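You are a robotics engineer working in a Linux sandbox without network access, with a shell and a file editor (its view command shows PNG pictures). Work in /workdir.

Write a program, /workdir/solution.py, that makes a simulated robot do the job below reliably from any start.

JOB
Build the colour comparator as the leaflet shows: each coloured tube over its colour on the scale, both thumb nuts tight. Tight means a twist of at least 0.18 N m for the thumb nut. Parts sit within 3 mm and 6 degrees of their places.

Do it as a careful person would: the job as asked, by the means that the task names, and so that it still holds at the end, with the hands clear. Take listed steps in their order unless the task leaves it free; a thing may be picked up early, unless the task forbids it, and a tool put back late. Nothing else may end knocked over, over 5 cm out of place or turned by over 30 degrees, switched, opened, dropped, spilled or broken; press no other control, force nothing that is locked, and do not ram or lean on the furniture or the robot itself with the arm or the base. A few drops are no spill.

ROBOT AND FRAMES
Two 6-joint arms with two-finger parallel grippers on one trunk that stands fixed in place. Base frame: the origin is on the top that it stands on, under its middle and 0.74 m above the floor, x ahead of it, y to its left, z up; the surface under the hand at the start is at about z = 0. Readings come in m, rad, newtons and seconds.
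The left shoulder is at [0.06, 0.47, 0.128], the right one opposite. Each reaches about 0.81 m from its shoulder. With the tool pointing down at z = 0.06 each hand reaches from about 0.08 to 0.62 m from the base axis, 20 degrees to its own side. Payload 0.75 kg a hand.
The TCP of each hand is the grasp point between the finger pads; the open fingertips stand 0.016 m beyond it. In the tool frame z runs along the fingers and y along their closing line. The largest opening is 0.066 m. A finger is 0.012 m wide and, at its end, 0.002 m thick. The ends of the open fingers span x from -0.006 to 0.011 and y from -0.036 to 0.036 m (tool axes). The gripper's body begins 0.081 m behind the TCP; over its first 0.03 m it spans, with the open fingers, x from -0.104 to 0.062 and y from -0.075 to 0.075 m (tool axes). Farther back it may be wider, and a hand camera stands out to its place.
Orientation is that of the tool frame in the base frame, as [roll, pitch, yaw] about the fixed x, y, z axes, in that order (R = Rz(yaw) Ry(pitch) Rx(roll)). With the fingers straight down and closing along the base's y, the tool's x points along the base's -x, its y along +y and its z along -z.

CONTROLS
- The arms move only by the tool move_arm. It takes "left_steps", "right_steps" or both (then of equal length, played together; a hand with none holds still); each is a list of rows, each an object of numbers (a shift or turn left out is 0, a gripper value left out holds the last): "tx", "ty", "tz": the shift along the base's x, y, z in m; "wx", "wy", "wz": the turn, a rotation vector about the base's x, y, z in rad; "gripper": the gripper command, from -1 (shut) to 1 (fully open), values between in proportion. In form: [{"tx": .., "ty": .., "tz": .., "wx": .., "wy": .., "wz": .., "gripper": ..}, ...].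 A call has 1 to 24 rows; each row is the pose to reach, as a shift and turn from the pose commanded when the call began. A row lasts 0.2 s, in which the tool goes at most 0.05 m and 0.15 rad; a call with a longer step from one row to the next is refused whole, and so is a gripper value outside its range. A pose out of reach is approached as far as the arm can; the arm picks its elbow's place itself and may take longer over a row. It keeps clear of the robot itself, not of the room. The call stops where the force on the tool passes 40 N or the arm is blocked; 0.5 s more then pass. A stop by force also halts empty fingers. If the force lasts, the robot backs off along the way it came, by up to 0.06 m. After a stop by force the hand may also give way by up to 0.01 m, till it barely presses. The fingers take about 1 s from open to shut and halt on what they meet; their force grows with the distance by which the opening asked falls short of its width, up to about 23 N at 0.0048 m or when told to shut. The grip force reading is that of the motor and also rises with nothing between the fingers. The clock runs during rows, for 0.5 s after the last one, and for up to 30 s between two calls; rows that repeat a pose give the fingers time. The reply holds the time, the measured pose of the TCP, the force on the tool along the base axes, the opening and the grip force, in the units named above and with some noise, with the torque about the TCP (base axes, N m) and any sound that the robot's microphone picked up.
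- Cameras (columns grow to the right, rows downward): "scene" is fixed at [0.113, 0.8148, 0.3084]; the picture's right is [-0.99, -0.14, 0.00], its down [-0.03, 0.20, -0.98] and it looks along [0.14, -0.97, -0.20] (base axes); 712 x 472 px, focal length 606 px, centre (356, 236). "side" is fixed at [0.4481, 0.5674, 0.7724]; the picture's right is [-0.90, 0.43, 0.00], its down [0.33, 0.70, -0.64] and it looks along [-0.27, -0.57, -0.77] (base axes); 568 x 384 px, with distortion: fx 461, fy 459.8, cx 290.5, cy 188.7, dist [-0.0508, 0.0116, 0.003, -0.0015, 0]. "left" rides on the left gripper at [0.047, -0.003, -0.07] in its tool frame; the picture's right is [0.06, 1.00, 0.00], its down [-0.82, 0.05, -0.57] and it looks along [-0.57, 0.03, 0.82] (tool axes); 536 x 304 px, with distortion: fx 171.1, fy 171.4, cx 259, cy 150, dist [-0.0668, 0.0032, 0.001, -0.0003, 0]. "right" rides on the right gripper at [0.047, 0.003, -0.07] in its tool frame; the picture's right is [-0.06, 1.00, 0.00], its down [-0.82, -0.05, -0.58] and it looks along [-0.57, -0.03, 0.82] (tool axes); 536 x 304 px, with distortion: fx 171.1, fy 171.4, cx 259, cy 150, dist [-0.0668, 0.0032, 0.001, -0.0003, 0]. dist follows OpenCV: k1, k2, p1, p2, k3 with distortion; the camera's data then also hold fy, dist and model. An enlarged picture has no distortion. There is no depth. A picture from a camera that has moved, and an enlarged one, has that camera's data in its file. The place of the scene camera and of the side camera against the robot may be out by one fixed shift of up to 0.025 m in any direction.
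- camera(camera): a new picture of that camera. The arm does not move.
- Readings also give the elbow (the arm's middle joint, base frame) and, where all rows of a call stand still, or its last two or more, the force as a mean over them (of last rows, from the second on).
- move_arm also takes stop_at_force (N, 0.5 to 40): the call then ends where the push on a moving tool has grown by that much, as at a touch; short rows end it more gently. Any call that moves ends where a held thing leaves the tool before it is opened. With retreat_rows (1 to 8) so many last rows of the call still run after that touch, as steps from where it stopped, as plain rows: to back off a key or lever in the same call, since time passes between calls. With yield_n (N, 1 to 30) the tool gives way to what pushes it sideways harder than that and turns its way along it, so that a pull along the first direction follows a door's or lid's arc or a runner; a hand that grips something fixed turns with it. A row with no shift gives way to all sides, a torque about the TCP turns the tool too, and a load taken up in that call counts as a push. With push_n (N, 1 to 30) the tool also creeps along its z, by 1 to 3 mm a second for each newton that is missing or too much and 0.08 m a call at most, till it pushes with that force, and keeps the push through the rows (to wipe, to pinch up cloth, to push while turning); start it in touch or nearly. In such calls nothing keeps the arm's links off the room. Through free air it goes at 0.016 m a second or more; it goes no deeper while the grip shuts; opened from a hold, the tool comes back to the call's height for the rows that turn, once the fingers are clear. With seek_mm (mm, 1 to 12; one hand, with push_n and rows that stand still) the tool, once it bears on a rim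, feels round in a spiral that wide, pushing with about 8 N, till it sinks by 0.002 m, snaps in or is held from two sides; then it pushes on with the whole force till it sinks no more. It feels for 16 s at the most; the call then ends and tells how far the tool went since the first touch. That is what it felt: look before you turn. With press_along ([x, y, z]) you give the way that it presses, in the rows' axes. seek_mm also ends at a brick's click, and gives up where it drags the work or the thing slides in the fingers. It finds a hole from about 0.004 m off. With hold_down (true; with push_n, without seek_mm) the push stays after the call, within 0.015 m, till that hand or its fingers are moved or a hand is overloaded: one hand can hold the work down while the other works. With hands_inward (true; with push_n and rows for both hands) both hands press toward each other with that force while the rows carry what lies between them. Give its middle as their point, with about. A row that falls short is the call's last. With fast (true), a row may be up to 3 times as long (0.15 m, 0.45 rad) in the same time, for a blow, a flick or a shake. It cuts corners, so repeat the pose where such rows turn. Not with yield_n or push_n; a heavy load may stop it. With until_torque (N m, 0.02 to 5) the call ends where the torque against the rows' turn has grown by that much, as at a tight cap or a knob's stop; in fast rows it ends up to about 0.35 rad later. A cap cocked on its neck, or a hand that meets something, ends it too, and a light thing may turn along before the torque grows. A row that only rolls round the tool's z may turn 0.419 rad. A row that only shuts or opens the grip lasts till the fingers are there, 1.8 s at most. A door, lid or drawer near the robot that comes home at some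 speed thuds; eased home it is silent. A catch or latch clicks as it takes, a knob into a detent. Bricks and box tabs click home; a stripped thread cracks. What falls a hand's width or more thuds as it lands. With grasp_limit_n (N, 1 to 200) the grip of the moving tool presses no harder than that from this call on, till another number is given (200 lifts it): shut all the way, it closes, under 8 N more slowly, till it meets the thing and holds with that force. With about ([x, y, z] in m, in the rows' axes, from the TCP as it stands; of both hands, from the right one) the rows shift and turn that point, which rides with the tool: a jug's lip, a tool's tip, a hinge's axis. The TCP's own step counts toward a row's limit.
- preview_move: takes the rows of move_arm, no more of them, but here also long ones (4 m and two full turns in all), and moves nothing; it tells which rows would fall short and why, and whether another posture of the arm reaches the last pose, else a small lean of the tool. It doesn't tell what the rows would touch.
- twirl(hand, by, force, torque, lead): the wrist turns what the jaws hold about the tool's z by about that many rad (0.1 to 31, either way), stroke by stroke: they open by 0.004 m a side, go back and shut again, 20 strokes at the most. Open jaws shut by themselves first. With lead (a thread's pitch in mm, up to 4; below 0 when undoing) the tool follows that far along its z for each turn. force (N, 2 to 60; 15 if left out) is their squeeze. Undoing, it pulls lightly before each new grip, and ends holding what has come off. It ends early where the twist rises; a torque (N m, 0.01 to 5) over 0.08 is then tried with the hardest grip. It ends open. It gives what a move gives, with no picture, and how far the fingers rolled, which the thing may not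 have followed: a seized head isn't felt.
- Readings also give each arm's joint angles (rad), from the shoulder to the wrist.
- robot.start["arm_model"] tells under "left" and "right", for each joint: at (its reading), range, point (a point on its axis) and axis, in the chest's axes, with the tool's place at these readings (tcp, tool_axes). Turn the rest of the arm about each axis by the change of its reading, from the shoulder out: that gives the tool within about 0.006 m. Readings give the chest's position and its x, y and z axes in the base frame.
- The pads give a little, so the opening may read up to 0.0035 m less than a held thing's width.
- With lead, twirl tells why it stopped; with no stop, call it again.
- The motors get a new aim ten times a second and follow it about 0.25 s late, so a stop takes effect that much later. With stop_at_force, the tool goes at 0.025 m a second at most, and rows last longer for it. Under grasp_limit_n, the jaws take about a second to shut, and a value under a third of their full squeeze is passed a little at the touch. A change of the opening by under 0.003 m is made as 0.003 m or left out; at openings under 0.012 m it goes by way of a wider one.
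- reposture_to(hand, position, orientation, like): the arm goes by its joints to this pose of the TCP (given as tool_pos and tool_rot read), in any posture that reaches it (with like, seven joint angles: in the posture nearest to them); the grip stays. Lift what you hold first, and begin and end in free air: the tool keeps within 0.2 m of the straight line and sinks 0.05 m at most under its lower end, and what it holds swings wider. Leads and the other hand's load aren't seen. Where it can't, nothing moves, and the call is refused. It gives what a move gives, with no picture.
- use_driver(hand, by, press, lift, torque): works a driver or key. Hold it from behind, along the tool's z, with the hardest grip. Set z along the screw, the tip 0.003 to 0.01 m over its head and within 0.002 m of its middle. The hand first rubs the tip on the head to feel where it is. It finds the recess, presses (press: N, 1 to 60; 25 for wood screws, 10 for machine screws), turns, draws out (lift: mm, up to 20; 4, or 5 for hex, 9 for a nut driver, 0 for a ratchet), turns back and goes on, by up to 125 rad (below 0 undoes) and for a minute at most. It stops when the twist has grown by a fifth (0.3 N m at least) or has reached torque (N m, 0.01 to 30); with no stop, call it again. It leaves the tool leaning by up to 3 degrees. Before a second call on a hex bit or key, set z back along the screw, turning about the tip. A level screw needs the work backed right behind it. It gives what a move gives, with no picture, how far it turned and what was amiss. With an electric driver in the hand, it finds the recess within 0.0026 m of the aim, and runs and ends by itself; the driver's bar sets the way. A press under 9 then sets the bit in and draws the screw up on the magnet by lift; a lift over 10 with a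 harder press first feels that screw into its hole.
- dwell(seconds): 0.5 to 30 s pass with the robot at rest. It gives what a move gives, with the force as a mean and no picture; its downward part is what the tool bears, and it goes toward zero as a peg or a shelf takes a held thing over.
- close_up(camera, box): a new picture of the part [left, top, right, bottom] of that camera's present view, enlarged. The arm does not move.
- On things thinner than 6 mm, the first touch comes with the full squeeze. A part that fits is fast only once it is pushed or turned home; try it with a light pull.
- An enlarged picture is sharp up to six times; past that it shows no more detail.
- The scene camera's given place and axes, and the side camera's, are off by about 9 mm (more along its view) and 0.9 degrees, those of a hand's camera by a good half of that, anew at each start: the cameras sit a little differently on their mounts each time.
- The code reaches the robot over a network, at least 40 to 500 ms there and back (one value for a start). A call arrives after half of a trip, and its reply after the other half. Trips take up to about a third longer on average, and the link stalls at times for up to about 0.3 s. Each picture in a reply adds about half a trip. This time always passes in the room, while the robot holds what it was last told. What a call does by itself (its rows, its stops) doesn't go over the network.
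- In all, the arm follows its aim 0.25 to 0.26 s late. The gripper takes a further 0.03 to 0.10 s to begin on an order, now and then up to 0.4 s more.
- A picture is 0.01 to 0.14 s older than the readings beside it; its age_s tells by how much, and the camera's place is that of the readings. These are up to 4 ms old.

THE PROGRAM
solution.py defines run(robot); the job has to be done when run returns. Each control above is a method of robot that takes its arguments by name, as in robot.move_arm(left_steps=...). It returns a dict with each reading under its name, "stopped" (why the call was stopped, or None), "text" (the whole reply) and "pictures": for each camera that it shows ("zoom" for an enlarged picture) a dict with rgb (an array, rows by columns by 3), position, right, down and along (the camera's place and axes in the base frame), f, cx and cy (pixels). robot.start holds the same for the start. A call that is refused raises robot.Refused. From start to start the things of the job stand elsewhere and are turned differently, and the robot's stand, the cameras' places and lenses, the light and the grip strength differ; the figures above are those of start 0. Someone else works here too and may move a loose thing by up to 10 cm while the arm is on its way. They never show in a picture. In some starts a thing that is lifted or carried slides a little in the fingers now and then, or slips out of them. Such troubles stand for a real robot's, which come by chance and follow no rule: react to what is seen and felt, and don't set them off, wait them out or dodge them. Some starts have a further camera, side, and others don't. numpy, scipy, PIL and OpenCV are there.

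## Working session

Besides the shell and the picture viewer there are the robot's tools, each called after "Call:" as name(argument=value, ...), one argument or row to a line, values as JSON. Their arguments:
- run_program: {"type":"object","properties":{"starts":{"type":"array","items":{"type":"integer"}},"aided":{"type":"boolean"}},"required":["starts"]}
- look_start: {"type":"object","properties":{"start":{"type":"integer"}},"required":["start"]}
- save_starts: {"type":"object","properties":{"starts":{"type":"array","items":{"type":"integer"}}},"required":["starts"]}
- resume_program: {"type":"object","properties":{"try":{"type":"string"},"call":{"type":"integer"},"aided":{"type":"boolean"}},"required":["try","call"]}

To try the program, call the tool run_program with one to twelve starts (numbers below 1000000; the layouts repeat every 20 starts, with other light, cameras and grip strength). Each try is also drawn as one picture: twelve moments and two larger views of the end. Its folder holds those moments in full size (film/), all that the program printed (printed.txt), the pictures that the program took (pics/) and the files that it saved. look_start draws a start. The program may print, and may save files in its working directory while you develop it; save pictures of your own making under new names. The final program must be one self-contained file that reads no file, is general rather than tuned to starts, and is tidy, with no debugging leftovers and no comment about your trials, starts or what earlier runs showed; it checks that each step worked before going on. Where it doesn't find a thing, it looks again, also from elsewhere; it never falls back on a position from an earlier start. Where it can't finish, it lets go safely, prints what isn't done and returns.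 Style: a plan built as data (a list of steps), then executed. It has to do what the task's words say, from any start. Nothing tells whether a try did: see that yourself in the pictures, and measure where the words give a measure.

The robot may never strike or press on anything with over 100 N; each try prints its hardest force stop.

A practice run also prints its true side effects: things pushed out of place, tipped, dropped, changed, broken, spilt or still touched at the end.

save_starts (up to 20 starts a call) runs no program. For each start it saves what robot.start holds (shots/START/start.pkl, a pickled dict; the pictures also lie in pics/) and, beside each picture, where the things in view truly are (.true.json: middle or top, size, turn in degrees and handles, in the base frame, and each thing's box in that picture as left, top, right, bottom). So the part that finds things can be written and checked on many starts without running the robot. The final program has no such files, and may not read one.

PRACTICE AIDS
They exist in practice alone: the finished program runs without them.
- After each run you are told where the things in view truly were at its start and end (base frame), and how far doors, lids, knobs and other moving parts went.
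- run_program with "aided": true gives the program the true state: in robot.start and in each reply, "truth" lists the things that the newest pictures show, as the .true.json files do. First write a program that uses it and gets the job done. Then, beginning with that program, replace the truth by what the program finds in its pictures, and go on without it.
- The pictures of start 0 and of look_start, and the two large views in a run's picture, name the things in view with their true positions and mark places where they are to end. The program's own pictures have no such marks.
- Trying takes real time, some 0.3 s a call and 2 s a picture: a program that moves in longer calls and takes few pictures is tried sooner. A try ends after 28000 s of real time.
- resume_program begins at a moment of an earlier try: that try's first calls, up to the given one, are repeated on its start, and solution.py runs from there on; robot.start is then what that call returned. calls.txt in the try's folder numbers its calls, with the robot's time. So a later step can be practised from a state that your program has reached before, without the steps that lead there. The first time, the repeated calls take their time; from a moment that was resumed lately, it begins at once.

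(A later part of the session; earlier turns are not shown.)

```bash
cd /workdir && cat src/d_arm.py src/e_vision.py
```

```text
# ---------------------------------------------------------------- arms

JOINTS = [0, 1, 3, 4, 5, 6]
FULL_GAP = 66 * MM


class Trouble(Exception):
    """Something did not work out as planned."""


class NoWay(Trouble):
    """An arm has stayed where it was, for want of a free way."""


def likeness(joints, postures):
    """A penalty for each row of joint angles that is near one of these postures."""
    return sum(3 * np.exp(-np.square(joints - q).sum(1) / 1.5) for q in postures)


class Kinematics:
    """Closed-form kinematics of one arm; its joint angles are signed so that both arms are alike."""

    MASSES = ((1, 0.8, 0.7), (2, 0.32, 0.5), (2, 0.41, 0.85), (4, 0.12, 0.35), (5, 0.6, 0.5))

    def __init__(self, model, chest):
        points = np.array(model["point"])[JOINTS] + chest
        side = np.sign(model["axis"][0][2])
        self.signs = np.array([side, 1, 1, side, 1, side])
        self.limits = np.array(model["range"])[JOINTS]
        angles = np.array(model["at"])[JOINTS] * self.signs
        self.shoulder = points[1]
        upper = turn(2, -angles[0]) @ (points[2] - points[1])
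        self.upper, self.crank = np.linalg.norm(upper), np.arctan2(upper[0], upper[2]) - angles[1]
        self.forearm = np.linalg.norm(points[4] - points[2])
        self.hand = np.linalg.norm(np.array(model["tcp"]) + chest - points[4])

    def links(self, q):
        """Poses of the upper arm, the forearm and the tool."""
        q = np.moveaxis(q, -1, 0)
        upper = pose(turn(2, q[0]) @ turn(1, q[1] + self.crank), self.shoulder)
        forearm = upper @ pose(turn(1, q[2] - self.crank), (0, 0, self.upper))
        wrist = pose(turn(2, q[3]) @ turn(1, q[4]) @ turn(2, q[5]), (0, 0, self.forearm))
        return upper, forearm, forearm @ wrist @ shift(z=self.hand)

    def forward(self, q):
        return self.links(q)[2]

    def inverse(self, tool):
        """Joint angles for tool poses, and how much room is left to the ends of reach and range (rad)."""
        wrist = tool[..., :3, 3] - self.hand * tool[..., :3, 2] - self.shoulder
        out, span = np.hypot(wrist[..., 0], wrist[..., 1]), np.linalg.norm(wrist, axis=-1)
        cosine = (span ** 2 - self.upper ** 2 - self.forearm ** 2) / (2 * self.upper * self.forearm)
        bend = np.arccos(np.clip(cosine, -1, 1))
        waist = np.arctan2(wrist[..., 1], wrist[..., 0])
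        slope = np.arctan2(out, wrist[..., 2]) - np.arctan2(self.forearm * np.sin(bend),
                                                           self.upper + self.forearm * np.cos(bend))
        rest = turn(1, -slope - bend) @ turn(2, -waist) @ tool[..., :3, :3]
        q = np.stack([waist, slope - self.crank, bend + self.crank,
                      np.arctan2(rest[..., 1, 2], rest[..., 0, 2]), np.arccos(np.clip(rest[..., 2, 2], -1, 1)),
                      np.arctan2(rest[..., 2, 1], -rest[..., 2, 0])], -1)
        room = np.minimum(q - self.limits[:, 0], self.limits[:, 1] - q).min(-1)
        return q, np.min([room, bend - 0.12, q[..., 4] - 0.3, 1.9 - np.abs(q[..., 3]), out * 5 - 0.4], 0)

    def axes(self, q):
        """The tool pose, and a point and the direction of each joint's axis."""
        upper, forearm, tool = self.links(q)
        wrist = apply(forearm, (0, 0, self.forearm))
        pitch = forearm[:3, :3] @ turn(2, q[3])[:, 1]
        return (tool, np.array([self.shoulder, self.shoulder, forearm[:3, 3], wrist, wrist, wrist]),
                np.array([(0, 0, 1), upper[:3, 1], upper[:3, 1], forearm[:3, 2], pitch, tool[:3, 2]]))

    def jacobian(self, q):
        """Twist of the tool, in its own axes, for a turn of each joint."""
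        tool, points, axes = self.axes(q)
        return np.vstack([(np.cross(axes, tool[:3, 3] - points) @ tool[:3, :3]).T, (axes @ tool[:3, :3]).T])

    def gravity(self, q):
        """Torque of the arm's weight about each joint."""
        tool, points, axes = self.axes(q)
        spans = {1: points[1:3], 2: points[2:4], 4: (points[4], tool[:3, 3]), 5: (points[4], apply(tool, (-0.024, 0, 0)))}
        torque = np.zeros(6)
        for joint, mass, share in self.MASSES:
            centre = spans[joint][0] + share * (spans[joint][1] - spans[joint][0])
            arm, axis = centre - points[:joint + 1], axes[:joint + 1]
            torque[:joint + 1] += 9.81 * mass * (axis[:, 1] * arm[:, 0] - axis[:, 0] * arm[:, 1])
        return torque


class Arm(Frame):
    """An arm: as a frame it is the true tool pose, estimated from the joint readings and their errors."""

    SAG = 2.4e-3
    FRICTION = np.array([2, 13, 9, 3, 6, 5]) * 1e-3
    WANDER = np.array([0.8, 1.5, 1.5, 2, 2.5, 2]) * 1e-3

    def __init__(self, robot, estimator, name):
        start = robot.start
        foot = Frame(estimator, None, np.eye(4), spread_of(0.5, (0.15, 0.15, 0.05)))
        super().__init__(estimator, foot, np.eye(4), shape=PALM, name=name)
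        self.robot = robot
        self.kin = Kinematics(start["arm_model"][name], np.round(start["chest position"], 3))
        self.offsets = estimator.reserve(np.array([10, 12, 12, 20, 40, 40]) * 1e-3)
        self.give = estimator.reserve(np.array([0, 2, 4, 10, 12, 5]) * 1e-3)
        self.wander = estimator.reserve(self.WANDER)
        self.fingers = [Frame(estimator, self, np.eye(4), shape=finger_shape(side), name="finger") for side in (-1, 1)]
        self.limbs = [Frame(estimator, None, np.eye(4), shape=link_shape(300, 35), name="limb") for _ in range(2)]
        self.q = self.load = self.gap = self.held = self.partner = None
        self.shunned, self.setbacks = [], 0
        self.read(start)
        mount = inv(self.kin.forward(self.q)) @ camera_pose(start["pictures"][name])
        self.camera = Frame(estimator, self, mount, spread_of((4, 4, 7), 0.45))
        self.aim = self.q - self.SAG * self.load
        self.trail = np.array([self.FRICTION, -self.FRICTION])

    def body(self):
        return [self, *self.fingers, *self.limbs]

    def errors(self, load):
        state = self.filter.state
        return state[self.offsets] + state[self.give] * load + state[self.wander]

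    def joints(self):
        return self.q + self.errors(self.load)

    def relative(self):
        return self.kin.forward(self.joints())

    def camera_at(self, q):
        """The true pose of the hand camera at other readings of the joints."""
        return self.parent.pose() @ self.kin.forward(q + self.errors(self.kin.gravity(q))) @ self.camera.relative()

    def locate(self):
        place, jacobian = super().locate()
        joints = self.kin.jacobian(self.joints())
        jacobian[:, self.offsets] = jacobian[:, self.wander] = joints
        jacobian[:, self.give] = joints * self.load
        return place, jacobian

    def read(self, reply):
        roll, pitch, yaw = reply[self.name + "_tool_rot"]
        self.stand_at(pose(turn(2, yaw) @ turn(1, pitch) @ turn(0, roll), reply[self.name + "_tool_pos"]))
        self.gap = reply[self.name + "_finger_gap"]
        for side, finger in zip((-1, 1), self.fingers):
            finger.local = shift(y=side * self.gap / 2)

    def read_both(self, reply):
        """An arm at rest creeps, so its readings count as well."""
        self.read(reply)
        self.partner.read(reply)

    def stand_at(self, reading):
        q = self.kin.inverse(reading)[0]
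        if self.q is not None:
            keep = np.exp(-np.linalg.norm(q - self.q) / 0.6)
            self.filter.blur(self.wander, self.WANDER * np.sqrt(1 - keep ** 2), keep)
        self.q, self.load = q, self.kin.gravity(q)
        for limb, place in zip(self.limbs, self.kin.links(q)):
            limb.local = place

    def solve(self, tools):
        """True joint angles for true tool poses, with the room left."""
        return self.kin.inverse(inv(self.parent.pose()) @ tools)

    def aims_for(self, tools):
        """Joint commands that bring the true tool along these poses, despite sag and friction."""
        aims, goals, at = [], [], self.q
        trail = self.q - self.aim - self.SAG * self.load
        for q in self.solve(tools)[0]:
            load = self.kin.gravity(q)
            goal = q - self.errors(load)
            moves = np.abs(goal - at) > 1e-3
            trail = np.where(moves, np.where(goal > at, self.trail[1], self.trail[0]), trail)
            at = np.where(moves, goal, at)
            aims.append(at - self.SAG * load - trail)
            goals.append(at)
        return np.array(aims), np.array(goals)

    def steps(self, aims, gap=None):
        """The argument of a call that leads through these joint commands."""
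        begin, rows = self.kin.forward(self.aim), []
        for tool in self.kin.forward(aims):
            step = np.r_[tool[:3, 3] - begin[:3, 3], rotation_vector(tool[:3, :3] @ begin[:3, :3].T)]
            rows.append(dict(zip(("tx", "ty", "tz", "wx", "wy", "wz"), step.tolist())))
            if gap is not None:
                rows[-1]["gripper"] = float(np.clip(2 * gap / FULL_GAP - 1, -1, 1))
        return {self.name + "_steps": rows}

    def accepts(self, tools):
        """Whether the robot's own guard would let the arm pass along these true tool poses."""
        tools = tools[np.unique(np.linspace(len(tools) - 1, 0, 24).astype(int))]
        with suppress(self.robot.Refused):
            return "would meet" not in self.robot.preview_move(**self.steps(self.aims_for(tools)[0]))["text"]
        return True

    def send(self, aims, gap=None, **options):
        reply = self.robot.move_arm(**self.steps(aims, gap), **options)
        self.aim = aims[-1]
        self.read_both(reply)
        return reply

    def follow(self, tools, speed=0.2, rest=0, free=True):
        """Move along true tool poses, easing in and out. In free air, learn how the joints trail."""
        aims, goals = self.aims_for(np.reshape(tools, (-1, 4, 4)))
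        aims, goals = np.vstack([self.aim, aims]), np.vstack([self.q, goals])
        places = self.kin.forward(aims)
        steps = [max(np.linalg.norm(twist[:3]), 0.3 * np.linalg.norm(twist[3:]), 0.25 * np.abs(change).max(), 1e-6)
                 for twist, change in zip(map(to_twist, inv(places[:-1]) @ places[1:]), np.diff(aims, axis=0))]
        way = np.r_[0, np.cumsum(steps)]
        count = int(way[-1] / (0.2 * speed)) + 1
        pace = np.minimum(np.minimum(np.arange(count + 2) + 1.5, np.arange(count + 2)[::-1] + 0.7) / 3, 1)
        pace = pace if count > 2 else np.ones(count)
        marks = np.r_[np.cumsum(pace) / pace.sum(), np.ones(rest)] * way[-1]
        rows = np.transpose([np.interp(marks, way, column) for column in aims.T])
        for first in range(0, len(rows), 24):
            reply = self.send(rows[first:first + 24])
            if reply["stopped"] or "out of reach" in reply["text"]:
                self.shunned.append(goals[-1])
                note(reply["text"].split("out of reach")[-1][:150])
                self.synchronise()
                raise Trouble(f"the {self.name} arm did not get through: {reply['stopped'] or 'out of reach'}")
        if free:
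            self.learn_trail(goals)

    def slide(self, tool, speed, free=False):
        self.follow(straight(self.pose(), tool), speed, rest=1, free=free)

    def learn_trail(self, goals):
        trail = self.q - self.aim - self.SAG * self.load
        for joint, column in enumerate(goals.T):
            earlier = column[np.abs(column - column[-1]) > 4e-3]
            if len(earlier):
                forward = int(column[-1] > earlier[-1])
                self.trail[forward, joint] += 0.35 * np.clip(trail[joint] - self.trail[forward, joint], -0.01, 0.01)

    def take_up_slack(self):
        """After a call that chose its own end, take the command to lie where the arm rests."""
        self.aim = self.q - self.SAG * self.load

    def synchronise(self):
        """In free air, give the present pose as an absolute command, so that the command is known again."""
        self.take_up_slack()
        tool = self.kin.forward(self.aim)
        angles = [np.arctan2(tool[2, 1], tool[2, 2]), -np.arcsin(tool[2, 0]), heading(tool)]
        like = np.insert(self.q * self.kin.signs, 2, 0)
        with suppress(self.robot.Refused):
            self.read_both(self.robot.reposture_to(hand=self.name, position=tool[:3, 3].tolist(),
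                                                   orientation=[float(a) for a in angles], like=like.tolist()))

    def relax(self):
        """Take the allowance for friction out of the command, so that shaking does not make the arm creep."""
        self.send(np.tile(self.q - self.SAG * self.load, (2, 1)))

    def grip(self, gap, **options):
        self.send(np.tile(self.aim, (2, 1)), gap, **options)

    def roll(self, angle, step, **options):
        """Turn only the last joint to this angle, by at most step a row. Returns the last reply."""
        count = int(abs(angle - self.aim[5]) / step) + 1
        aims = np.tile(self.aim, (count, 1))
        aims[:, 5] = np.linspace(self.aim[5], angle, count + 1)[1:]
        for first in range(0, count, 24):
            reply = self.send(aims[first:first + 24], **options)
            if reply["stopped"]:
                self.take_up_slack()
                break
        return reply


# ---------------------------------------------------------------- pictures

def camera_pose(picture):
    u, _, v = np.linalg.svd(np.c_[picture["right"], picture["down"], picture["along"]])
    return pose(u @ v, picture["position"])


class View:
    """One picture with its lens; points are given in the camera's axes."""

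    def __init__(self, picture):
        self.image = picture["rgb"].astype(np.float32)
        self.size = np.array(self.image.shape[1::-1])
        self.focal = np.array([picture["f"], picture.get("fy", picture["f"])])
        self.centre = np.array([picture["cx"], picture["cy"]]) - 0.5
        self.dist = np.array(picture["dist"]) if "dist" in picture else np.zeros(5)

    def project(self, points):
        x, y = np.moveaxis(points[..., :2] / np.maximum(points[..., 2:], 1e-3), -1, 0)
        k1, k2, p1, p2, k3 = self.dist
        square = np.minimum(x * x + y * y, 9)
        gain = 1 + square * (k1 + square * (k2 + square * k3))
        bent = [x * gain + 2 * p1 * x * y + p2 * (square + 2 * x * x), y * gain + p1 * (square + 2 * y * y) + 2 * p2 * x * y]
        return np.stack(bent, -1) * self.focal + self.centre

    def shows(self, points, border=3):
        pixels = self.project(points)
        return ((points[..., 2] > 0.02) & (np.linalg.norm(points[..., :2], axis=-1) < 2.4 * points[..., 2])
                & (pixels > border).all(-1) & (pixels < self.size - 1 - border).all(-1))

    def sample(self, pixels):
        return cv2.remap(self.image, pixels.astype(np.float32), None, cv2.INTER_LINEAR, borderMode=cv2.BORDER_REPLICATE)

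    def strongest_colour(self, points):
        """Hue in degrees and saturation at that one of the points which is most colourful."""
        colours = self.sample(self.project(points)[None])[0] * self.shows(points)[:, None]
        return cv2.cvtColor(colours[None], cv2.COLOR_RGB2HSV)[0, np.ptp(colours, axis=1).argmax(), :2]

    def zoom_box(self, point, radius):
        """The box that shows a ball about a point as large as stays sharp."""
        rim = self.project(point + radius * np.array([(1, 0, 0), (-1, 0, 0), (0, 1, 0), (0, -1, 0)]))
        half = self.size / 2 * np.clip((np.ptp(rim, axis=0) / self.size).max(), 1 / 6, 0.7)
        middle = np.clip(rim.mean(0) + 0.5, half, self.size - half)
        return np.r_[middle - half, middle + half].tolist()

    def nearest_edges(self, pixels, normals, reach):
        """Offset along each normal to the likeliest edge within reach, and its strength (0 for none)."""
        span = np.ceil(reach.max()) + 1.5
        steps = np.arange(-span, span + 0.1, 0.5)
        line = pixels[:, None] + steps[:, None] * normals[:, None]
        sideways = 1.5 * (normals[:, ::-1] * (1, -1))[:, None]
        profile = (self.sample(line - sideways) + self.sample(line) + self.sample(line + sideways)) / 3
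        slope = np.linalg.norm(profile[:, 3:] - profile[:, :-3], axis=2)
        level = (profile[:, 4:-1] + profile[:, 1:-4]).mean(2) / 2
        before, peak, after = slope[:, :-2], slope[:, 1:-1], slope[:, 2:]
        offset = steps[2:-3] + 0.25 + 0.25 * (before - after) / np.minimum(before - 2 * peak + after, -1e-6)
        found = (peak > before) & (peak >= after) & (peak > 7) & (np.abs(offset) < reach[:, None])
        contrast = np.where(found, peak / (level + 30), 0)
        offset = np.where(found, offset, 0)
        merit = np.sqrt(np.minimum(contrast, 0.5)) * np.exp(-np.square(offset / reach[:, None]))
        best = np.arange(len(pixels)), merit.argmax(1)
        return offset[best], np.minimum(contrast[best] / 0.15, 1)

    def edge_rows(self, place, points, tangents):
        """For edge points of a thing at place: pixels, normals, pixels per twist, and tolerance in pixels."""
        inside = self.shows(apply(place, points))
        points, tangents = points[inside], tangents[inside]
        local = apply(place, points)
        pixels = self.project(local)
        rates = np.stack([self.project(local + 1e-5 * axis) - pixels for axis in place[:3, :3].T], -1) / 1e-5
        normals = (rates @ tangents[..., None])[:, ::-1, 0] * (1, -1)
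        normals /= np.linalg.norm(normals, axis=1, keepdims=True) + 1e-9
        gain = (normals[:, None] @ rates)[:, 0]
        tolerance = np.maximum(0.7, 0.25 * MM * np.linalg.norm(gain, axis=1))
        return pixels, normals, np.c_[gain, np.cross(points, gain)], tolerance


def name_colours(samples):
    """For each colour's name the index of the sample (hue, saturation) that shows it, or None if one is missing."""
    hue, saturation = np.transpose(samples)
    miss = np.abs(wrap((hue - np.array(list(HUES.values()))[:, None]) * DEG)) / DEG + 200 * (saturation < 0.2)
    names, picks = linear_sum_assignment(miss - 30 * saturation)
    return dict(zip(HUES, picks)) if miss[names, picks].max() < 30 else None


def unhidden(points, seen, places, grow=0.7 * MM):
    """Narrow the mask seen to the points that no frame hides; points and places are in the camera's axes."""
    rays = points / np.linalg.norm(points, axis=1, keepdims=True)
    for frame, place in places.items():
        margin = grow if frame.slots is not None else grow + 0.8 * MM
        centre, radius = apply(place, frame.shape.centre), frame.shape.radius + 2 * margin
        near = np.flatnonzero(seen & (centre @ centre - np.square(np.maximum(rays @ centre, 0)) < radius ** 2))
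        if len(near):
            back = inv(place)
            seen[near] = ~frame.shape.hides(back[:3, 3], apply(back, points[near]), margin)
    return seen


def unhidden_edges(frame, places):
    """Edge points of a frame that nothing hides; places holds every frame's pose in the camera's axes."""
    eye = inv(places[frame])[:3, 3]
    points, tangents = frame.shape.edges(eye)
    others = {other: place for other, place in places.items() if other is not frame}
    seen = unhidden(apply(places[frame], points), ~frame.shape.hides(eye, points, -0.3 * MM), others)
    return points[seen], tangents[seen]


@dataclass(frozen=True)
class Fit:
    """Poses in a camera's axes, their information and pull, and the agreement of each with the pictures."""

    poses: list
    info: np.ndarray
    pull: np.ndarray
    agreement: np.ndarray

    @property
    def clarity(self):
        return self.agreement[:, :2].mean(1) @ self.agreement[:, 2] / max(self.agreement[:, 2].sum(), 1)


class EdgeFit:
    """Fits the edges of some frames to views taken from one place, starting from the filter's belief."""

    def __init__(self, views, frames, places, spread):
        self.views, self.frames, self.places, self.spread = views, frames, places, spread
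        self.blocks = [slice(6 * k, 6 * k + 6) for k in range(len(frames))]

    def poses(self, twists):
        return [self.places[frame] @ from_twist(twists[block]) for frame, block in zip(self.frames, self.blocks)]

    def edges(self, twists):
        places = dict(self.places)
        for frame, place in zip(self.frames, self.poses(twists)):
            correction = place @ inv(self.places[frame])
            places.update({other: correction @ before for other, before in self.places.items()
                           if other is frame or other.rides_on(frame) and other not in self.frames})
        return [unhidden_edges(frame, places) for frame in self.frames]

    def match(self, place, edges, spread):
        """Rows, offsets, strengths and reaches of one frame's edge points, all in units of their tolerance."""
        found = [np.zeros((0, 9))]
        for view in self.views:
            pixels, normals, rows, tolerance = view.edge_rows(place, *edges)
            reach = np.maximum(2.5 * np.sqrt((rows @ spread * rows).sum(1)), 2.5 * tolerance)
            if len(rows) and (view is self.views[0] or np.median(reach) < 14):
                reach = np.minimum(reach, 16)
                offset, strength = view.nearest_edges(pixels, normals, reach)
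                found.append(np.c_[rows / tolerance[:, None], offset / tolerance, strength, reach / tolerance])
        found = np.vstack(found)
        return found[:, :6], *found[:, 6:].T

    def settle(self, twists, edges, shares):
        """Match and solve by turns, while the search narrows to these shares of the prior spread."""
        size = len(twists)
        for share in shares:
            matches = [self.match(place, found, share ** 2 * self.spread[block, block])
                       for place, found, block in zip(self.poses(twists), edges, self.blocks)]
            step = np.zeros(size)
            for _ in range(4):
                info, pull = np.zeros((size, size)), np.zeros(size)
                for (rows, offset, strength, reach), block in zip(matches, self.blocks):
                    weight = strength / (1 + np.square((offset - rows @ step[block]) / (0.3 * reach)))
                    info[block, block], pull[block] = rows.T * weight @ rows, rows.T @ (weight * offset)
                step = self.spread @ np.linalg.solve(np.eye(size) + info @ self.spread, pull + info @ twists) - twists
            twists = twists + step
        agreement = [self.agreement(rows, (np.abs(offset - rows @ step[block]) < 1) & (strength > 0), block)
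                     for (rows, offset, strength, _), block in zip(matches, self.blocks)]
        return twists, info, pull - info @ step, np.array(agreement)

    def agreement(self, rows, fits, block):
        """Share of the edge points that fit, overall and in the worst direction, and the number in view."""
        if len(rows) < 8:
            return 0, 0, len(rows)
        floor = np.diag(spread_of(0.3, 0.3) ** -2.0) + np.linalg.inv(self.spread[block, block])
        worst = np.linalg.eigvals(np.linalg.solve(rows.T @ rows + floor, rows[fits].T @ rows[fits] + floor)).real.min()
        return fits.mean(), worst, len(rows)

    def solve(self, tries, random):
        """The best fit from several starts."""
        best, merit = None, -1
        root = np.linalg.cholesky(self.spread)
        for attempt in range(tries):
            twists = root @ random.normal(size=len(root)) * (0.9 if attempt else 0)
            edges = [(points[::2], tangents[::2]) for points, tangents in self.edges(twists)]
            twists, _, _, agreement = self.settle(twists, edges, (1, 1, 0.6, 0.4, 0.25, 0.15, 0.08, 0))
            judged = agreement[agreement[:, 2] >= 8]
            if judged[:, :2].sum() > merit:
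                best, merit = twists, judged[:, :2].sum()
            if (judged[:, :2] > (0.75, 0.55)).all():
                break
        twists, info, pull, agreement = self.settle(best, self.edges(best), (0.1, 0.03, 0, 0))
        return Fit(self.poses(twists), info, pull, agreement)
```

```bash
cd /workdir && cat src/f_scene.py
```

```text
# ---------------------------------------------------------------- the scene: looking and moving

def wrist_coordinates(kin, tool):
    """Distance, bearing and height of the wrist, and the tool's yaw from that bearing, its tilt and its roll."""
    x, y, z = tool[:3, 3] - kin.hand * tool[:3, 2] - kin.shoulder
    upright = tool[:3, :3] @ turn(1, np.pi)
    return np.array([np.hypot(x, y), np.arctan2(y, x), z, wrap(heading(upright) - np.arctan2(y, x)),
                     np.arcsin(upright[2, 0]), np.arctan2(upright[2, 1], upright[2, 2])])


def tools_at(kin, coordinates):
    out, bearing, height, yaw, tilt, roll = np.moveaxis(coordinates, -1, 0)
    rotation = turn(2, bearing + yaw) @ turn(1, -tilt) @ turn(0, roll) @ turn(1, np.pi)
    wrist = np.stack([out * np.cos(bearing), out * np.sin(bearing), height], -1) + kin.shoulder
    return pose(rotation, wrist + kin.hand * rotation[..., 2])


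class Scene:
    """What is known of the bench, and the looks and moves that use and improve it."""

    PICTURE_NOISE = spread_of(0.12, 0.08)
    TRANSIT_MARGIN, ARM_MARGIN = 14 * MM, 15 * MM

    def __init__(self, robot):
        self.robot, self.filter, self.random = robot, Filter(), np.random.default_rng(0)
        self.arms = self.left, self.right = [Arm(robot, self.filter, name) for name in ("left", "right")]
        self.left.partner, self.right.partner = self.right, self.left
        self.lenses = {arm: View(robot.start["pictures"][arm.name]) for arm in self.arms}
        self.things, self.lost, self.doubted = [], [], []
        self.stand = self.fixture(stand_shape([arm.kin.shoulder for arm in self.arms]))
        self.low_air = self.fixture(boxes_shape(((-50, 600), (-600, 600), (0, 130))))
        self.background = self.fixture(boxes_shape(((410, 900), (-900, 900), (0, 270))))

    def fixture(self, shape):
        return Frame(self.filter, None, np.eye(4), shape=shape)

    def add(self, name, shape):
        self.things.append(Frame(self.filter, None, np.eye(4), np.zeros(6), shape, name))
        return self.things[-1]

    def add_part(self, name, kind, seat, sigmas):
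        self.things.append(Part(self.filter, name, kind, seat, sigmas))
        return self.things[-1]

    def riders(self, holder):
        """The holder, if it is a thing, and all things that move with it."""
        return [thing for thing in self.things if thing.rides_on(holder)]

    def located(self):
        return [thing for thing in self.things if not any(thing.rides_on(lost) for lost in self.lost)]

    def surroundings(self, arm):
        """Everything with a shape that does not move with this arm."""
        return [thing for thing in self.located() if not thing.rides_on(arm)] + [self.stand] + arm.partner.body()

    def keep_out(self):
        """Zones that the arms stay out of: the back of the bench, and the low air while a thing may be anywhere."""
        return [self.background, self.low_air] if self.lost or self.doubted else [self.background]

    # -- looking

    def places_from(self, arm, tool=None):
        """Poses of all shapes in the axes of this arm's camera, now or with its tool at another pose."""
        back = inv((arm.pose() if tool is None else tool) @ arm.camera.relative())
        return {**self.foreground(arm), **{frame: back @ frame.pose() for frame in self.surroundings(arm)}}

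    def foreground(self, arm):
        """Poses of the fingers and of what they hold, in the axes of their camera."""
        back = inv(arm.camera.pose())
        return {frame: back @ frame.pose() for frame in arm.fingers + self.riders(arm)}

    def photograph(self, arm, spots=()):
        """A picture from a hand, and an enlarged one of each spot (centre, radius) that is in view."""
        views = [View(self.robot.camera(camera=arm.name)["pictures"][arm.name])]
        for centre, radius in spots:
            centre = apply(inv(arm.camera.pose()), centre)
            if views[0].shows(centre, -10):
                box = views[0].zoom_box(centre, radius)
                views.append(View(self.robot.close_up(camera=arm.name, box=box)["pictures"]["zoom"]))
        return views

    def fit(self, arm, views, frames, tries):
        _, jacobian = self.filter.predict(arm.camera, frames)
        spread = jacobian @ self.filter.cov @ jacobian.T + np.diag(np.tile(self.PICTURE_NOISE, len(frames)) ** 2)
        return EdgeFit(views, frames, self.places_from(arm), spread).solve(tries, self.random)

    def fuse(self, arm, frames, fit):
        self.filter.update(arm.camera, frames, fit.poses, fit.info, fit.pull, np.tile(self.PICTURE_NOISE, len(frames)))

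    def register(self, arm, views, frames, tries=4, share=0.5):
        """Fit frames to the views and fuse those of which at least this share of the edges agrees. Returns those."""
        while frames:
            fit = self.fit(arm, views, frames, tries)
            needed = np.maximum(share, [frame.shape.clarity - 0.08 for frame in frames])
            merit = np.minimum(fit.agreement[:, 0] / needed, fit.agreement[:, 1] / (needed - 0.35))
            if merit.min() >= 1:
                self.fuse(arm, frames, fit)
                break
            frames = [frame for frame, value in zip(frames, merit) if value > merit.min()]
        return frames

    def look(self, arm, frames, spots=(), **options):
        return self.register(arm, self.photograph(arm, spots), frames, **options)

    def viewpoints(self, arm, target, distances):
        """Reachable tool poses from which the camera sees the target past the fingertips."""
        yaw, tilt, distance, slant = grid(np.arange(-180, 180, 24) * DEG, np.arange(-20, 81, 20) * DEG,
                                          distances, np.array([8, 24]) * DEG)
        rotation = pointing(yaw, tilt)
        sight = np.c_[-np.sin(slant), 0 * slant, np.cos(slant)] * distance[:, None] + arm.camera.relative()[:3, 3]
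        tools = pose(rotation, target - (rotation @ sight[..., None])[..., 0])
        return tools[arm.solve(tools)[1] > 0.12]

    def view_merit(self, arm, tool, frames):
        """How well a picture from this tool pose would fix the poses of the frames."""
        places, merit = self.places_from(arm, tool), 0
        scale = np.diag(spread_of(1, 0.5))
        for frame in frames:
            _, _, rows, tolerance = self.lenses[arm].edge_rows(places[frame], *unhidden_edges(frame, places))
            rows = rows / tolerance[:, None] @ scale
            doubt = np.diag(np.linalg.inv(np.eye(6) + rows.T @ rows))
            merit -= np.log(doubt[:2].sum() if isinstance(frame, Part) and frame.kind.round else doubt.sum())
        return merit

    def go_to_view(self, arm, target, frames, distances=(0.17, 0.23, 0.3), unlike=(), side=(0, 0, 0)):
        """Move to a good place to see the frames from: toward this side of them, in no posture like those in unlike."""
        def facing(tools):
            sight = apply(tools, arm.camera.relative()[:3, 3]) - target
            return sight @ side / np.linalg.norm(sight, axis=1)

        tools = self.viewpoints(arm, target, distances)
        tools = tools[np.argsort(0.05 * self.random.random(len(tools)) - facing(tools))[:300]]
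        tools = tools[self.clearance(arm, tools) > 20 * MM][:90]
        if arm.partner.held:
            tools = tools[self.clearance(arm, shift(z=0.05) @ tools) > 20 * MM]
        merit = np.array([self.view_merit(arm, tool, frames) for tool in tools]) + 15 * facing(tools)
        joints = arm.solve(tools)[0]
        merit -= 0.12 * np.abs(joints - arm.q).max(-1, initial=0) + likeness(joints, [*unlike, *arm.shunned])
        self.go_to_any(arm, tools[np.argsort(-merit)], rest=2)

    # -- moving

    def clearance(self, arm, tools, gap=None, carrying=None, ignore=()):
        """Spare distance of the arm from everything else with its tool at each pose; at most 0.04 m."""
        if not len(tools):
            return np.zeros(0)
        gap = arm.gap if gap is None else gap
        if carrying is None:
            carrying = [(arm.held, arm.held.relative())] if arm.held else []
        parts = [(arm.shape.skin, 6 * MM)] + [(finger.shape.skin + (0, side * gap / 2, 0), 0)
                                              for side, finger in zip((-1, 1), arm.fingers)]
        parts += [(apply(local, thing.shape.skin), 0) for thing, local in carrying]
        upper, forearm, _ = arm.kin.links(arm.solve(tools)[0])
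        bone = np.c_[np.zeros((11, 2)), np.linspace(0, 0.3, 11)]
        points = np.concatenate([apply(tools, np.vstack([skin for skin, _ in parts])),
                                 apply(forearm, bone), apply(upper, bone[8:])], 1)
        padding = np.concatenate([np.full(len(skin), pad) for skin, pad in parts] + [np.full(14, 50 * MM)])
        spare = np.minimum((points[..., 2] - padding).min(1), 0.04)
        low, high = points.min(1) - 0.11, points.max(1) + 0.11
        for frame in self.surroundings(arm) + self.keep_out():
            if frame in ignore or any(frame is thing for thing, _ in carrying):
                continue
            place = frame.pose()
            corners = apply(place, frame.shape.corners)
            near = np.flatnonzero((low < corners.max(0)).all(1) & (high > corners.min(0)).all(1))
            if len(near):
                local = apply(inv(place), points[near].reshape(-1, 3))
                pads = np.tile(padding, len(near)) + self.ARM_MARGIN * (frame in arm.partner.body())
                rows = np.repeat(near, len(padding))
                beyond = np.maximum(frame.shape.low - local, local - frame.shape.high)
                close = np.maximum(np.maximum(beyond[:, 0], beyond[:, 1]), beyond[:, 2]) - pads < spare[rows]
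                if close.any():
                    np.minimum.at(spare, rows[close], frame.shape.distance(local[close]) - pads[close])
        return spare

    def route(self, arm, goal):
        """Tool poses along a free way to the goal, or None."""
        kin, start = arm.kin, arm.pose()
        first, last = wrist_coordinates(kin, start), wrist_coordinates(kin, goal)
        ignore = [self.low_air] if self.clearance(arm, start[None]) < 0 else []
        ends = self.clearance(arm, np.array([start, goal]), ignore=ignore)

        def raised(point, height, pull):
            out = min(point[0] - pull, np.sqrt(max((kin.upper + kin.forearm - 0.012) ** 2 - height ** 2, 0)))
            return np.r_[max(out, min(point[0], 0.2)), point[1], height, point[3:]]

        top = max(first[2], last[2])
        options = [[]] + [[raised(first, top + rise, pull), raised(last, top + rise, pull)]
                          for pull in (0, 0.08, 0.18, -0.07) for rise in (0, 0.025, 0.06, 0.1, 0.16)]
        for _ in range(25):
            rise, pull = self.random.uniform((0, -0.08), (0.2, 0.2))
            middle = (first + last) / 2 * (1, 1, 1, 1, self.random.uniform(), 1)
            middle += self.random.normal(size=6) * (0.05, 0.3, 0, 0.5, 0, 0)
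            options.append([raised(first, first[2] + rise / 2, pull / 2), raised(middle, top + rise, pull),
                            raised(last, last[2] + rise / 2, pull / 2)])
        for vias in options:
            corners = np.array([first, *vias, last])
            way = np.r_[0, np.cumsum(np.linalg.norm(np.diff(corners, axis=0) * (1, 0.5, 1, 0.15, 0.25, 0.25), axis=1) + 1e-6)]
            marks = np.linspace(0, way[-1], int(way[-1] / 0.015) + 2)[1:]
            tools = tools_at(kin, np.transpose([np.interp(marks, way, column) for column in corners.T]))
            joints, room = arm.solve(np.vstack([[start], tools]))
            if room.min() < min(0.02, room[0] - 0.01) or np.abs(np.diff(joints, axis=0)).max() > 0.4:
                continue
            away = np.array([marks, way[-1] - marks])
            needed = (np.minimum(ends, 8 * MM)[:, None] - 2 * MM + 0.2 * (away - 0.06).clip(0)).min(0)
            needed = np.minimum(needed, self.TRANSIT_MARGIN)
            if all((self.clearance(arm, tools[k::3], ignore=ignore) >= needed[k::3]).all() for k in range(3)):
                return tools
        return None

    def go_to_any(self, arm, goals, rest=0, depth=0):
        """Go to the first goal that has a free way, with room to sink on by depth. Returns its index."""
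        for index, goal in enumerate(goals[:8]):
            tools = self.route(arm, goal)
            if tools is not None and arm.accepts(np.vstack([tools, [shift(z=-depth) @ goal]])):
                arm.follow(tools, rest=rest)
                return index
            note('no way', tools is not None and 'refused')
            arm.shunned.append(arm.solve(goal)[0])
        raise NoWay(f"the {arm.name} arm found no free way")

    def go_to(self, arm, goal, rest=0):
        self.go_to_any(arm, [goal], rest)

    def park(self, arm):
        """Draw an arm back to its own side, high above the bench."""
        side = np.sign(arm.kin.shoulder[1])
        goals = tools_at(arm.kin, np.array([(out, -side * bearing, 0.34, 0, 0, 0)
                                            for out, bearing in ((0.24, 0.25), (0.2, 0.6), (0.2, 0))]))
        if np.linalg.norm(goals[0, :3, 3] - arm.position()) > 0.03:
            self.go_to_any(arm, goals[self.clearance(arm, goals) > 20 * MM])

    def make_way(self, arm):
        """Park the other arm; if this one stands in its way, draw this one back first."""
        try:
            self.park(arm.partner)
        except Trouble:
            self.park(arm)
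            self.park(arm.partner)

    def stand_back(self):
        self.make_way(self.left)
        self.park(self.left)
```

```bash
cd /workdir && cat src/g_survey.py
```

```text
# ---------------------------------------------------------------- finding things

def ramp(value, low, high):
    return np.clip((value - low) / (high - low), 0, 1)


class TopView:
    """Pictures from above, fused into maps of how dark, grey, pale and brassy each spot is against the bench."""

    STEP = 4 * MM
    X, Y = np.meshgrid(np.arange(-0.1, 0.85, STEP), np.arange(-0.6, 0.6, STEP), indexing="ij")
    POINTS = np.c_[X.ravel(), Y.ravel(), np.full(X.size, 10 * MM)]
    BENCH = (X > 0.05) & (X < 0.4) & (np.abs(Y) < 0.45)

    def __init__(self, shots, known):
        """Each shot is (arm, joint readings, view, foreground). What known things cover is left blank."""
        total, weights = np.zeros((4, *self.X.shape)), 1e-3
        for arm, q, view, foreground in shots:
            camera = arm.camera_at(q)
            points = apply(inv(camera), self.POINTS)
            clear = unhidden(points, view.shows(points), foreground, 3 * MM)
            colour = np.log(view.sample(view.project(points).reshape(*self.X.shape, 2)) + 10)
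            colour -= np.median(colour[self.BENCH & clear.reshape(self.X.shape)], axis=0)
            warmth, dark = colour[..., 0] - colour[..., 2], ramp(-colour.mean(2), 0.6, 1.0)
            clear = unhidden(points, clear, {frame: inv(camera) @ frame.pose() for frame in known}, 7 * MM)
            weight = (clear * (camera[2, 3] / np.linalg.norm(points, axis=1)) ** 6).reshape(self.X.shape)
            total += weight * np.array([dark, ramp(-warmth, 0.04, 0.11) * (1 - dark),
                                        ramp(-warmth, -0.08, 0.08), ramp(warmth, 0.12, 0.35)])
            weights = weights + weight
        self.cues = dict(zip(("dark", "grey", "pale", "brass"), np.float32(total / weights)))

    def stencil(self, frames, back):
        """Weights that add up the rim of the frames' footprint, less the bench round it, about the first frame."""
        half = int(max(frame.shape.radius for frame in frames) / self.STEP) + 7
        steps = np.arange(-half, half + 1) * self.STEP
        points = apply(frames[0].pose(), np.transpose(grid(steps, steps, (3 * MM, 10 * MM, 18 * MM))))
        distance = np.min([frame.shape.distance(apply(inv(frame.pose()), points)) for frame in frames], 0)
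        covered = distance.reshape(len(steps), len(steps), -1).min(2) < 0
        depth, away = (distance_transform_edt(mask) * self.STEP for mask in (covered, ~covered))
        inside, around = np.array([covered & (depth < 30 * MM), (away > 5 * MM) & (away < 22 * MM)]) & (steps < back)
        return np.float32(inside / inside.sum() - around / around.sum())

    def matches(self, frames, sought):
        """The likeliest places of the first frame, which carries the others, the best first."""
        stencil = self.stencil(frames, sought.back)
        middle = (len(stencil) // 2,) * 2
        yaws = np.arange(*sought.yaws, 3)
        scores = np.array([cv2.filter2D(self.cues[sought.cue], -1, borderType=cv2.BORDER_CONSTANT,
                                        kernel=cv2.warpAffine(stencil, cv2.getRotationMatrix2D(middle, yaw, 1), stencil.shape))
                           for yaw in yaws.tolist()])
        region = (self.X > sought.xs[0]) & (self.X < sought.xs[1]) & (self.Y > sought.ys[0]) & (self.Y < sought.ys[1])
        score, places = scores.max(0) * region, []
        while score.max() > sought.least and len(places) < 4:
            at = np.unravel_index(score.argmax(), score.shape)
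            places.append(on_table(self.X[at], self.Y[at], yaws[scores[:, at[0], at[1]].argmax()] * DEG))
            note('match', frames[0].name, '%.2f' % score.max(), mmdeg(places[-1])[[0, 1, 5]])
            score[np.hypot(self.X - self.X[at], self.Y - self.Y[at]) < 20 * MM + len(stencil) * self.STEP / 5] = 0
        return places


def turned(*yaws):
    """Guesses (pose, spread) for a thing that stands flat on the bench, turned by one of these angles in degrees."""
    return tuple((on_table(0, 0, yaw * DEG), spread_of((15, 12, 0.2), (0.05, 0.05, 4))) for yaw in yaws)


def toppled(shape, doubt):
    """Guesses, within doubt mm, for a nut that stands flat, leans on something, has tipped onto its hub's rim,
    lies on edge, or upside down."""
    guesses = [(np.eye(4), spread_of((doubt, doubt, 0.2), 0.05))]
    for tilt, count in ((0, 1), (48, 8), (90, 8), (180, 1)):
        for yaw in np.arange(count) * 2 * np.pi / count:
            guesses.append((shape.lying(yaw, tilt * DEG), spread_of((doubt, doubt, doubt), (12, 12, 0.05))))
    return tuple(guesses)


@dataclass(frozen=True)
class Sought:
    """How a thing shows in the top view: its cue, the least score, the range of its turn (degrees), the
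    guesses that look alike from afar, the part of the bench where it may stand, and up to which y of its
    own its outline can be seen."""

    cue: str
    least: float
    yaws: tuple = (0, 1)
    alike: tuple = turned(0)
    xs: tuple = (-0.05, 0.62)
    ys: tuple = (-0.5, 0.5)
    back: float = np.inf

    def near(self, place):
        """The same for a thing that has been moved a little from a known place, and may carry parts by now."""
        (x, y), yaw = place[:2, 3], heading(place) / DEG
        return replace(self, least=0.12, yaws=(yaw - 42, yaw + 43), alike=turned(0),
                       xs=(x - 0.14, x + 0.14), ys=(y - 0.14, y + 0.14))


class Surveyor(Scene):
    """Finds the things on the bench."""

    STATIONS = ((0.22, 0.75, 0.38, 0, -0.2, 0), (0.4, 1.15, 0.36, -0.95, -0.2, 0),
                (0.37, 0.7, 0.37, 0.75, -0.15, 0), (0.42, 0.9, 0.36, -2.2, -0.1, 0))
    NUDGE = spread_of((3, 3, 0), (0, 0, 1))

    def __init__(self, robot):
        super().__init__(robot)
        self.shots, self.sought = [], {}

    def free_arm(self, point):
        """The arm that is nearer to the point, unless it holds something."""
        arm = self.left if point[1] > 0 else self.right
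        return arm.partner if arm.held else arm

    def lose(self, thing):
        if thing not in self.lost:
            self.lost.append(thing)

    def missing(self, thing):
        """The trouble of not seeing a thing where it should be; it is in doubt from now on, as is what it stands in."""
        if thing.parent not in self.arms:
            self.doubted += [frame for frame in (thing.parent, thing) if frame and frame not in self.doubted]
        return Trouble(f"the {thing.name} is not seen where it should be")

    def survey(self, stray=0.0):
        """Take pictures of the whole bench from above, from the usual stations or from some way off them."""
        self.shots = []
        for arm in self.arms:
            self.make_way(arm)
            mirror = -np.sign(arm.kin.shoulder[1]) * np.array([0, 1, 0, 1, 0, 0]) + (1, 0, 1, 0, 1, 1)
            for station in self.STATIONS:
                stations = station + stray * self.random.uniform(-1, 1, (6, 6)) * (0.04, 0.2, 0, 0.7, 0, 0)
                with suppress(NoWay):
                    self.go_to_any(arm, tools_at(arm.kin, stations * mirror), rest=2)
                    self.shots.append((arm, arm.q, self.photograph(arm)[0], self.foreground(arm)))

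    def candidates(self, thing):
        return TopView(self.shots, self.located() + [self.stand]).matches(self.riders(thing), self.sought[thing])

    def find(self, thing):
        """Find a lost thing in the survey, and make sure of it by a close look."""
        for place in self.candidates(thing):
            self.lost.remove(thing)
            self.doubted.append(thing)
            try:
                found = self.confirm_at(thing, place)
            except Trouble:
                found = False
            self.doubted.pop()
            if found:
                return
            self.lost.append(thing)
        self.survey(stray=1)
        raise Trouble(f"the {thing.name} was not found")

    def find_again(self, thing):
        """See whether a doubted thing still stands where it stood. If not, and it shows from above, search for it."""
        if thing not in self.lost:
            if thing.parent is None:
                found = self.confirm_at(thing, thing.footing())
            else:
                found = self.confirm_in(thing, thing.seat)
            if not found and thing in self.sought:
                self.lose(thing)
                self.survey()
        if thing in self.lost:
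            self.find(thing)
        self.doubted.remove(thing)

    def confirm_at(self, thing, place):
        """Whether the thing is seen on the bench at about this place. How a nut lies shows only from the side."""
        def placed(guesses):
            return [(place @ local, spread) for local, spread in guesses]

        if not self.confirm(thing, None, placed(self.sought[thing].alike)):
            return False
        if not isinstance(thing, Part):
            self.sought[thing] = self.sought[thing].near(thing.pose())
            return True
        place = thing.footing()
        thing.seat = Seat(None, place, FLAT)
        aside = self.free_arm(place[:3, 3]).kin.shoulder - place[:3, 3]
        return self.confirm(thing, None, placed(toppled(thing.shape, 2)), 0.4 * (aside / np.linalg.norm(aside) + (0, 0, 0.7)))

    def confirm_in(self, part, seat):
        """Whether the part is seen in the seat, or stuck on its way in."""
        stuck = [(seat.local @ stop, spread_of((2, 2, 4), (3, 3, 1))) for stop in seat.entry.stops()]
        return self.confirm(part, seat.holder, [(seat.local, part.kind.seated)] + stuck)

    def confirm(self, thing, parent, guesses, side=(0, 0, 0.3)):
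        """Take up that guess (pose on the parent, spread) from which the edges of the thing, and of long parts
        on it, fit best. The first guess is favoured, and stays if two views show none. Tells whether one did."""
        thing.put(parent, *guesses[0])
        target = apply(thing.pose(), thing.shape.centre * (1, 1, 0.6))
        frames = [rider for rider in self.riders(thing) if rider is thing or rider.kind in (BAR, SCREEN)]
        spots = thing.spots() if parent else [(target, max(frame.shape.radius for frame in frames) + 25 * MM)]
        arm, postures = self.free_arm(target), []
        self.make_way(arm)
        for _ in range(2):
            self.go_to_view(arm, target, frames + [parent] * bool(parent), (0.22, 0.27, 0.32), postures, side)
            postures.append(arm.q)
            views, fits = self.photograph(arm, spots), []
            if parent:
                parent.blur(self.NUDGE)
                self.register(arm, views, [parent], 16)
            for guess in guesses:
                thing.put(parent, *guess)
                fits.append(self.fit(arm, views, frames, max(160 // (len(guesses) + 1), 10)))
            best = np.argmax([fit.clarity - 0.05 * (fit is not fits[0]) for fit in fits])
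            note('confirm', thing.name, best, np.array([fit.clarity for fit in fits]))
            if fits[best].clarity > thing.shape.clarity:
                thing.put(parent, *guesses[best])
                self.fuse(arm, frames, fits[best])
                return True
            thing.put(parent, *guesses[0])
        return False

    def calibrate(self, arm, landmark):
        """Learn the errors of an arm's readings from views of one thing in several postures."""
        self.make_way(arm)
        postures, fused = [], 0
        while fused < 4:
            if len(postures) == 10:
                raise self.missing(landmark)
            self.go_to_view(arm, landmark.position((0, 0, 40)), [landmark], (0.19, 0.25) if fused else (0.26, 0.32), postures)
            postures.append(arm.q)
            fused += landmark in self.look(arm, [landmark] + arm.fingers, tries=14, share=0.62)

    def read_colours(self, holder, patches, side):
        """Which colour each patch, some points on the holder, shows from this side of it."""
        patches = np.array(patches) * MM
        target, postures = apply(holder.pose(), patches.mean((0, 1))), []
        arm = self.free_arm(target)
        for arm in (arm, arm.partner) * 2:
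            self.make_way(arm)
            self.go_to_view(arm, target, [holder], unlike=postures, side=holder.pose()[:3, :3] @ side)
            postures.append(arm.q)
            views = self.photograph(arm, [(target, 0.1)])
            if self.register(arm, views, [holder]):
                place = inv(arm.camera.pose()) @ holder.pose()
                samples = [views[-1].strongest_colour(apply(place, patch)) for patch in patches]
                note('colours', holder.name, np.array(samples).T)
                if names := name_colours(samples):
                    return names
        self.doubted.append(holder)
        raise Trouble(f"the colours on the {holder.name} could not be told apart")
```

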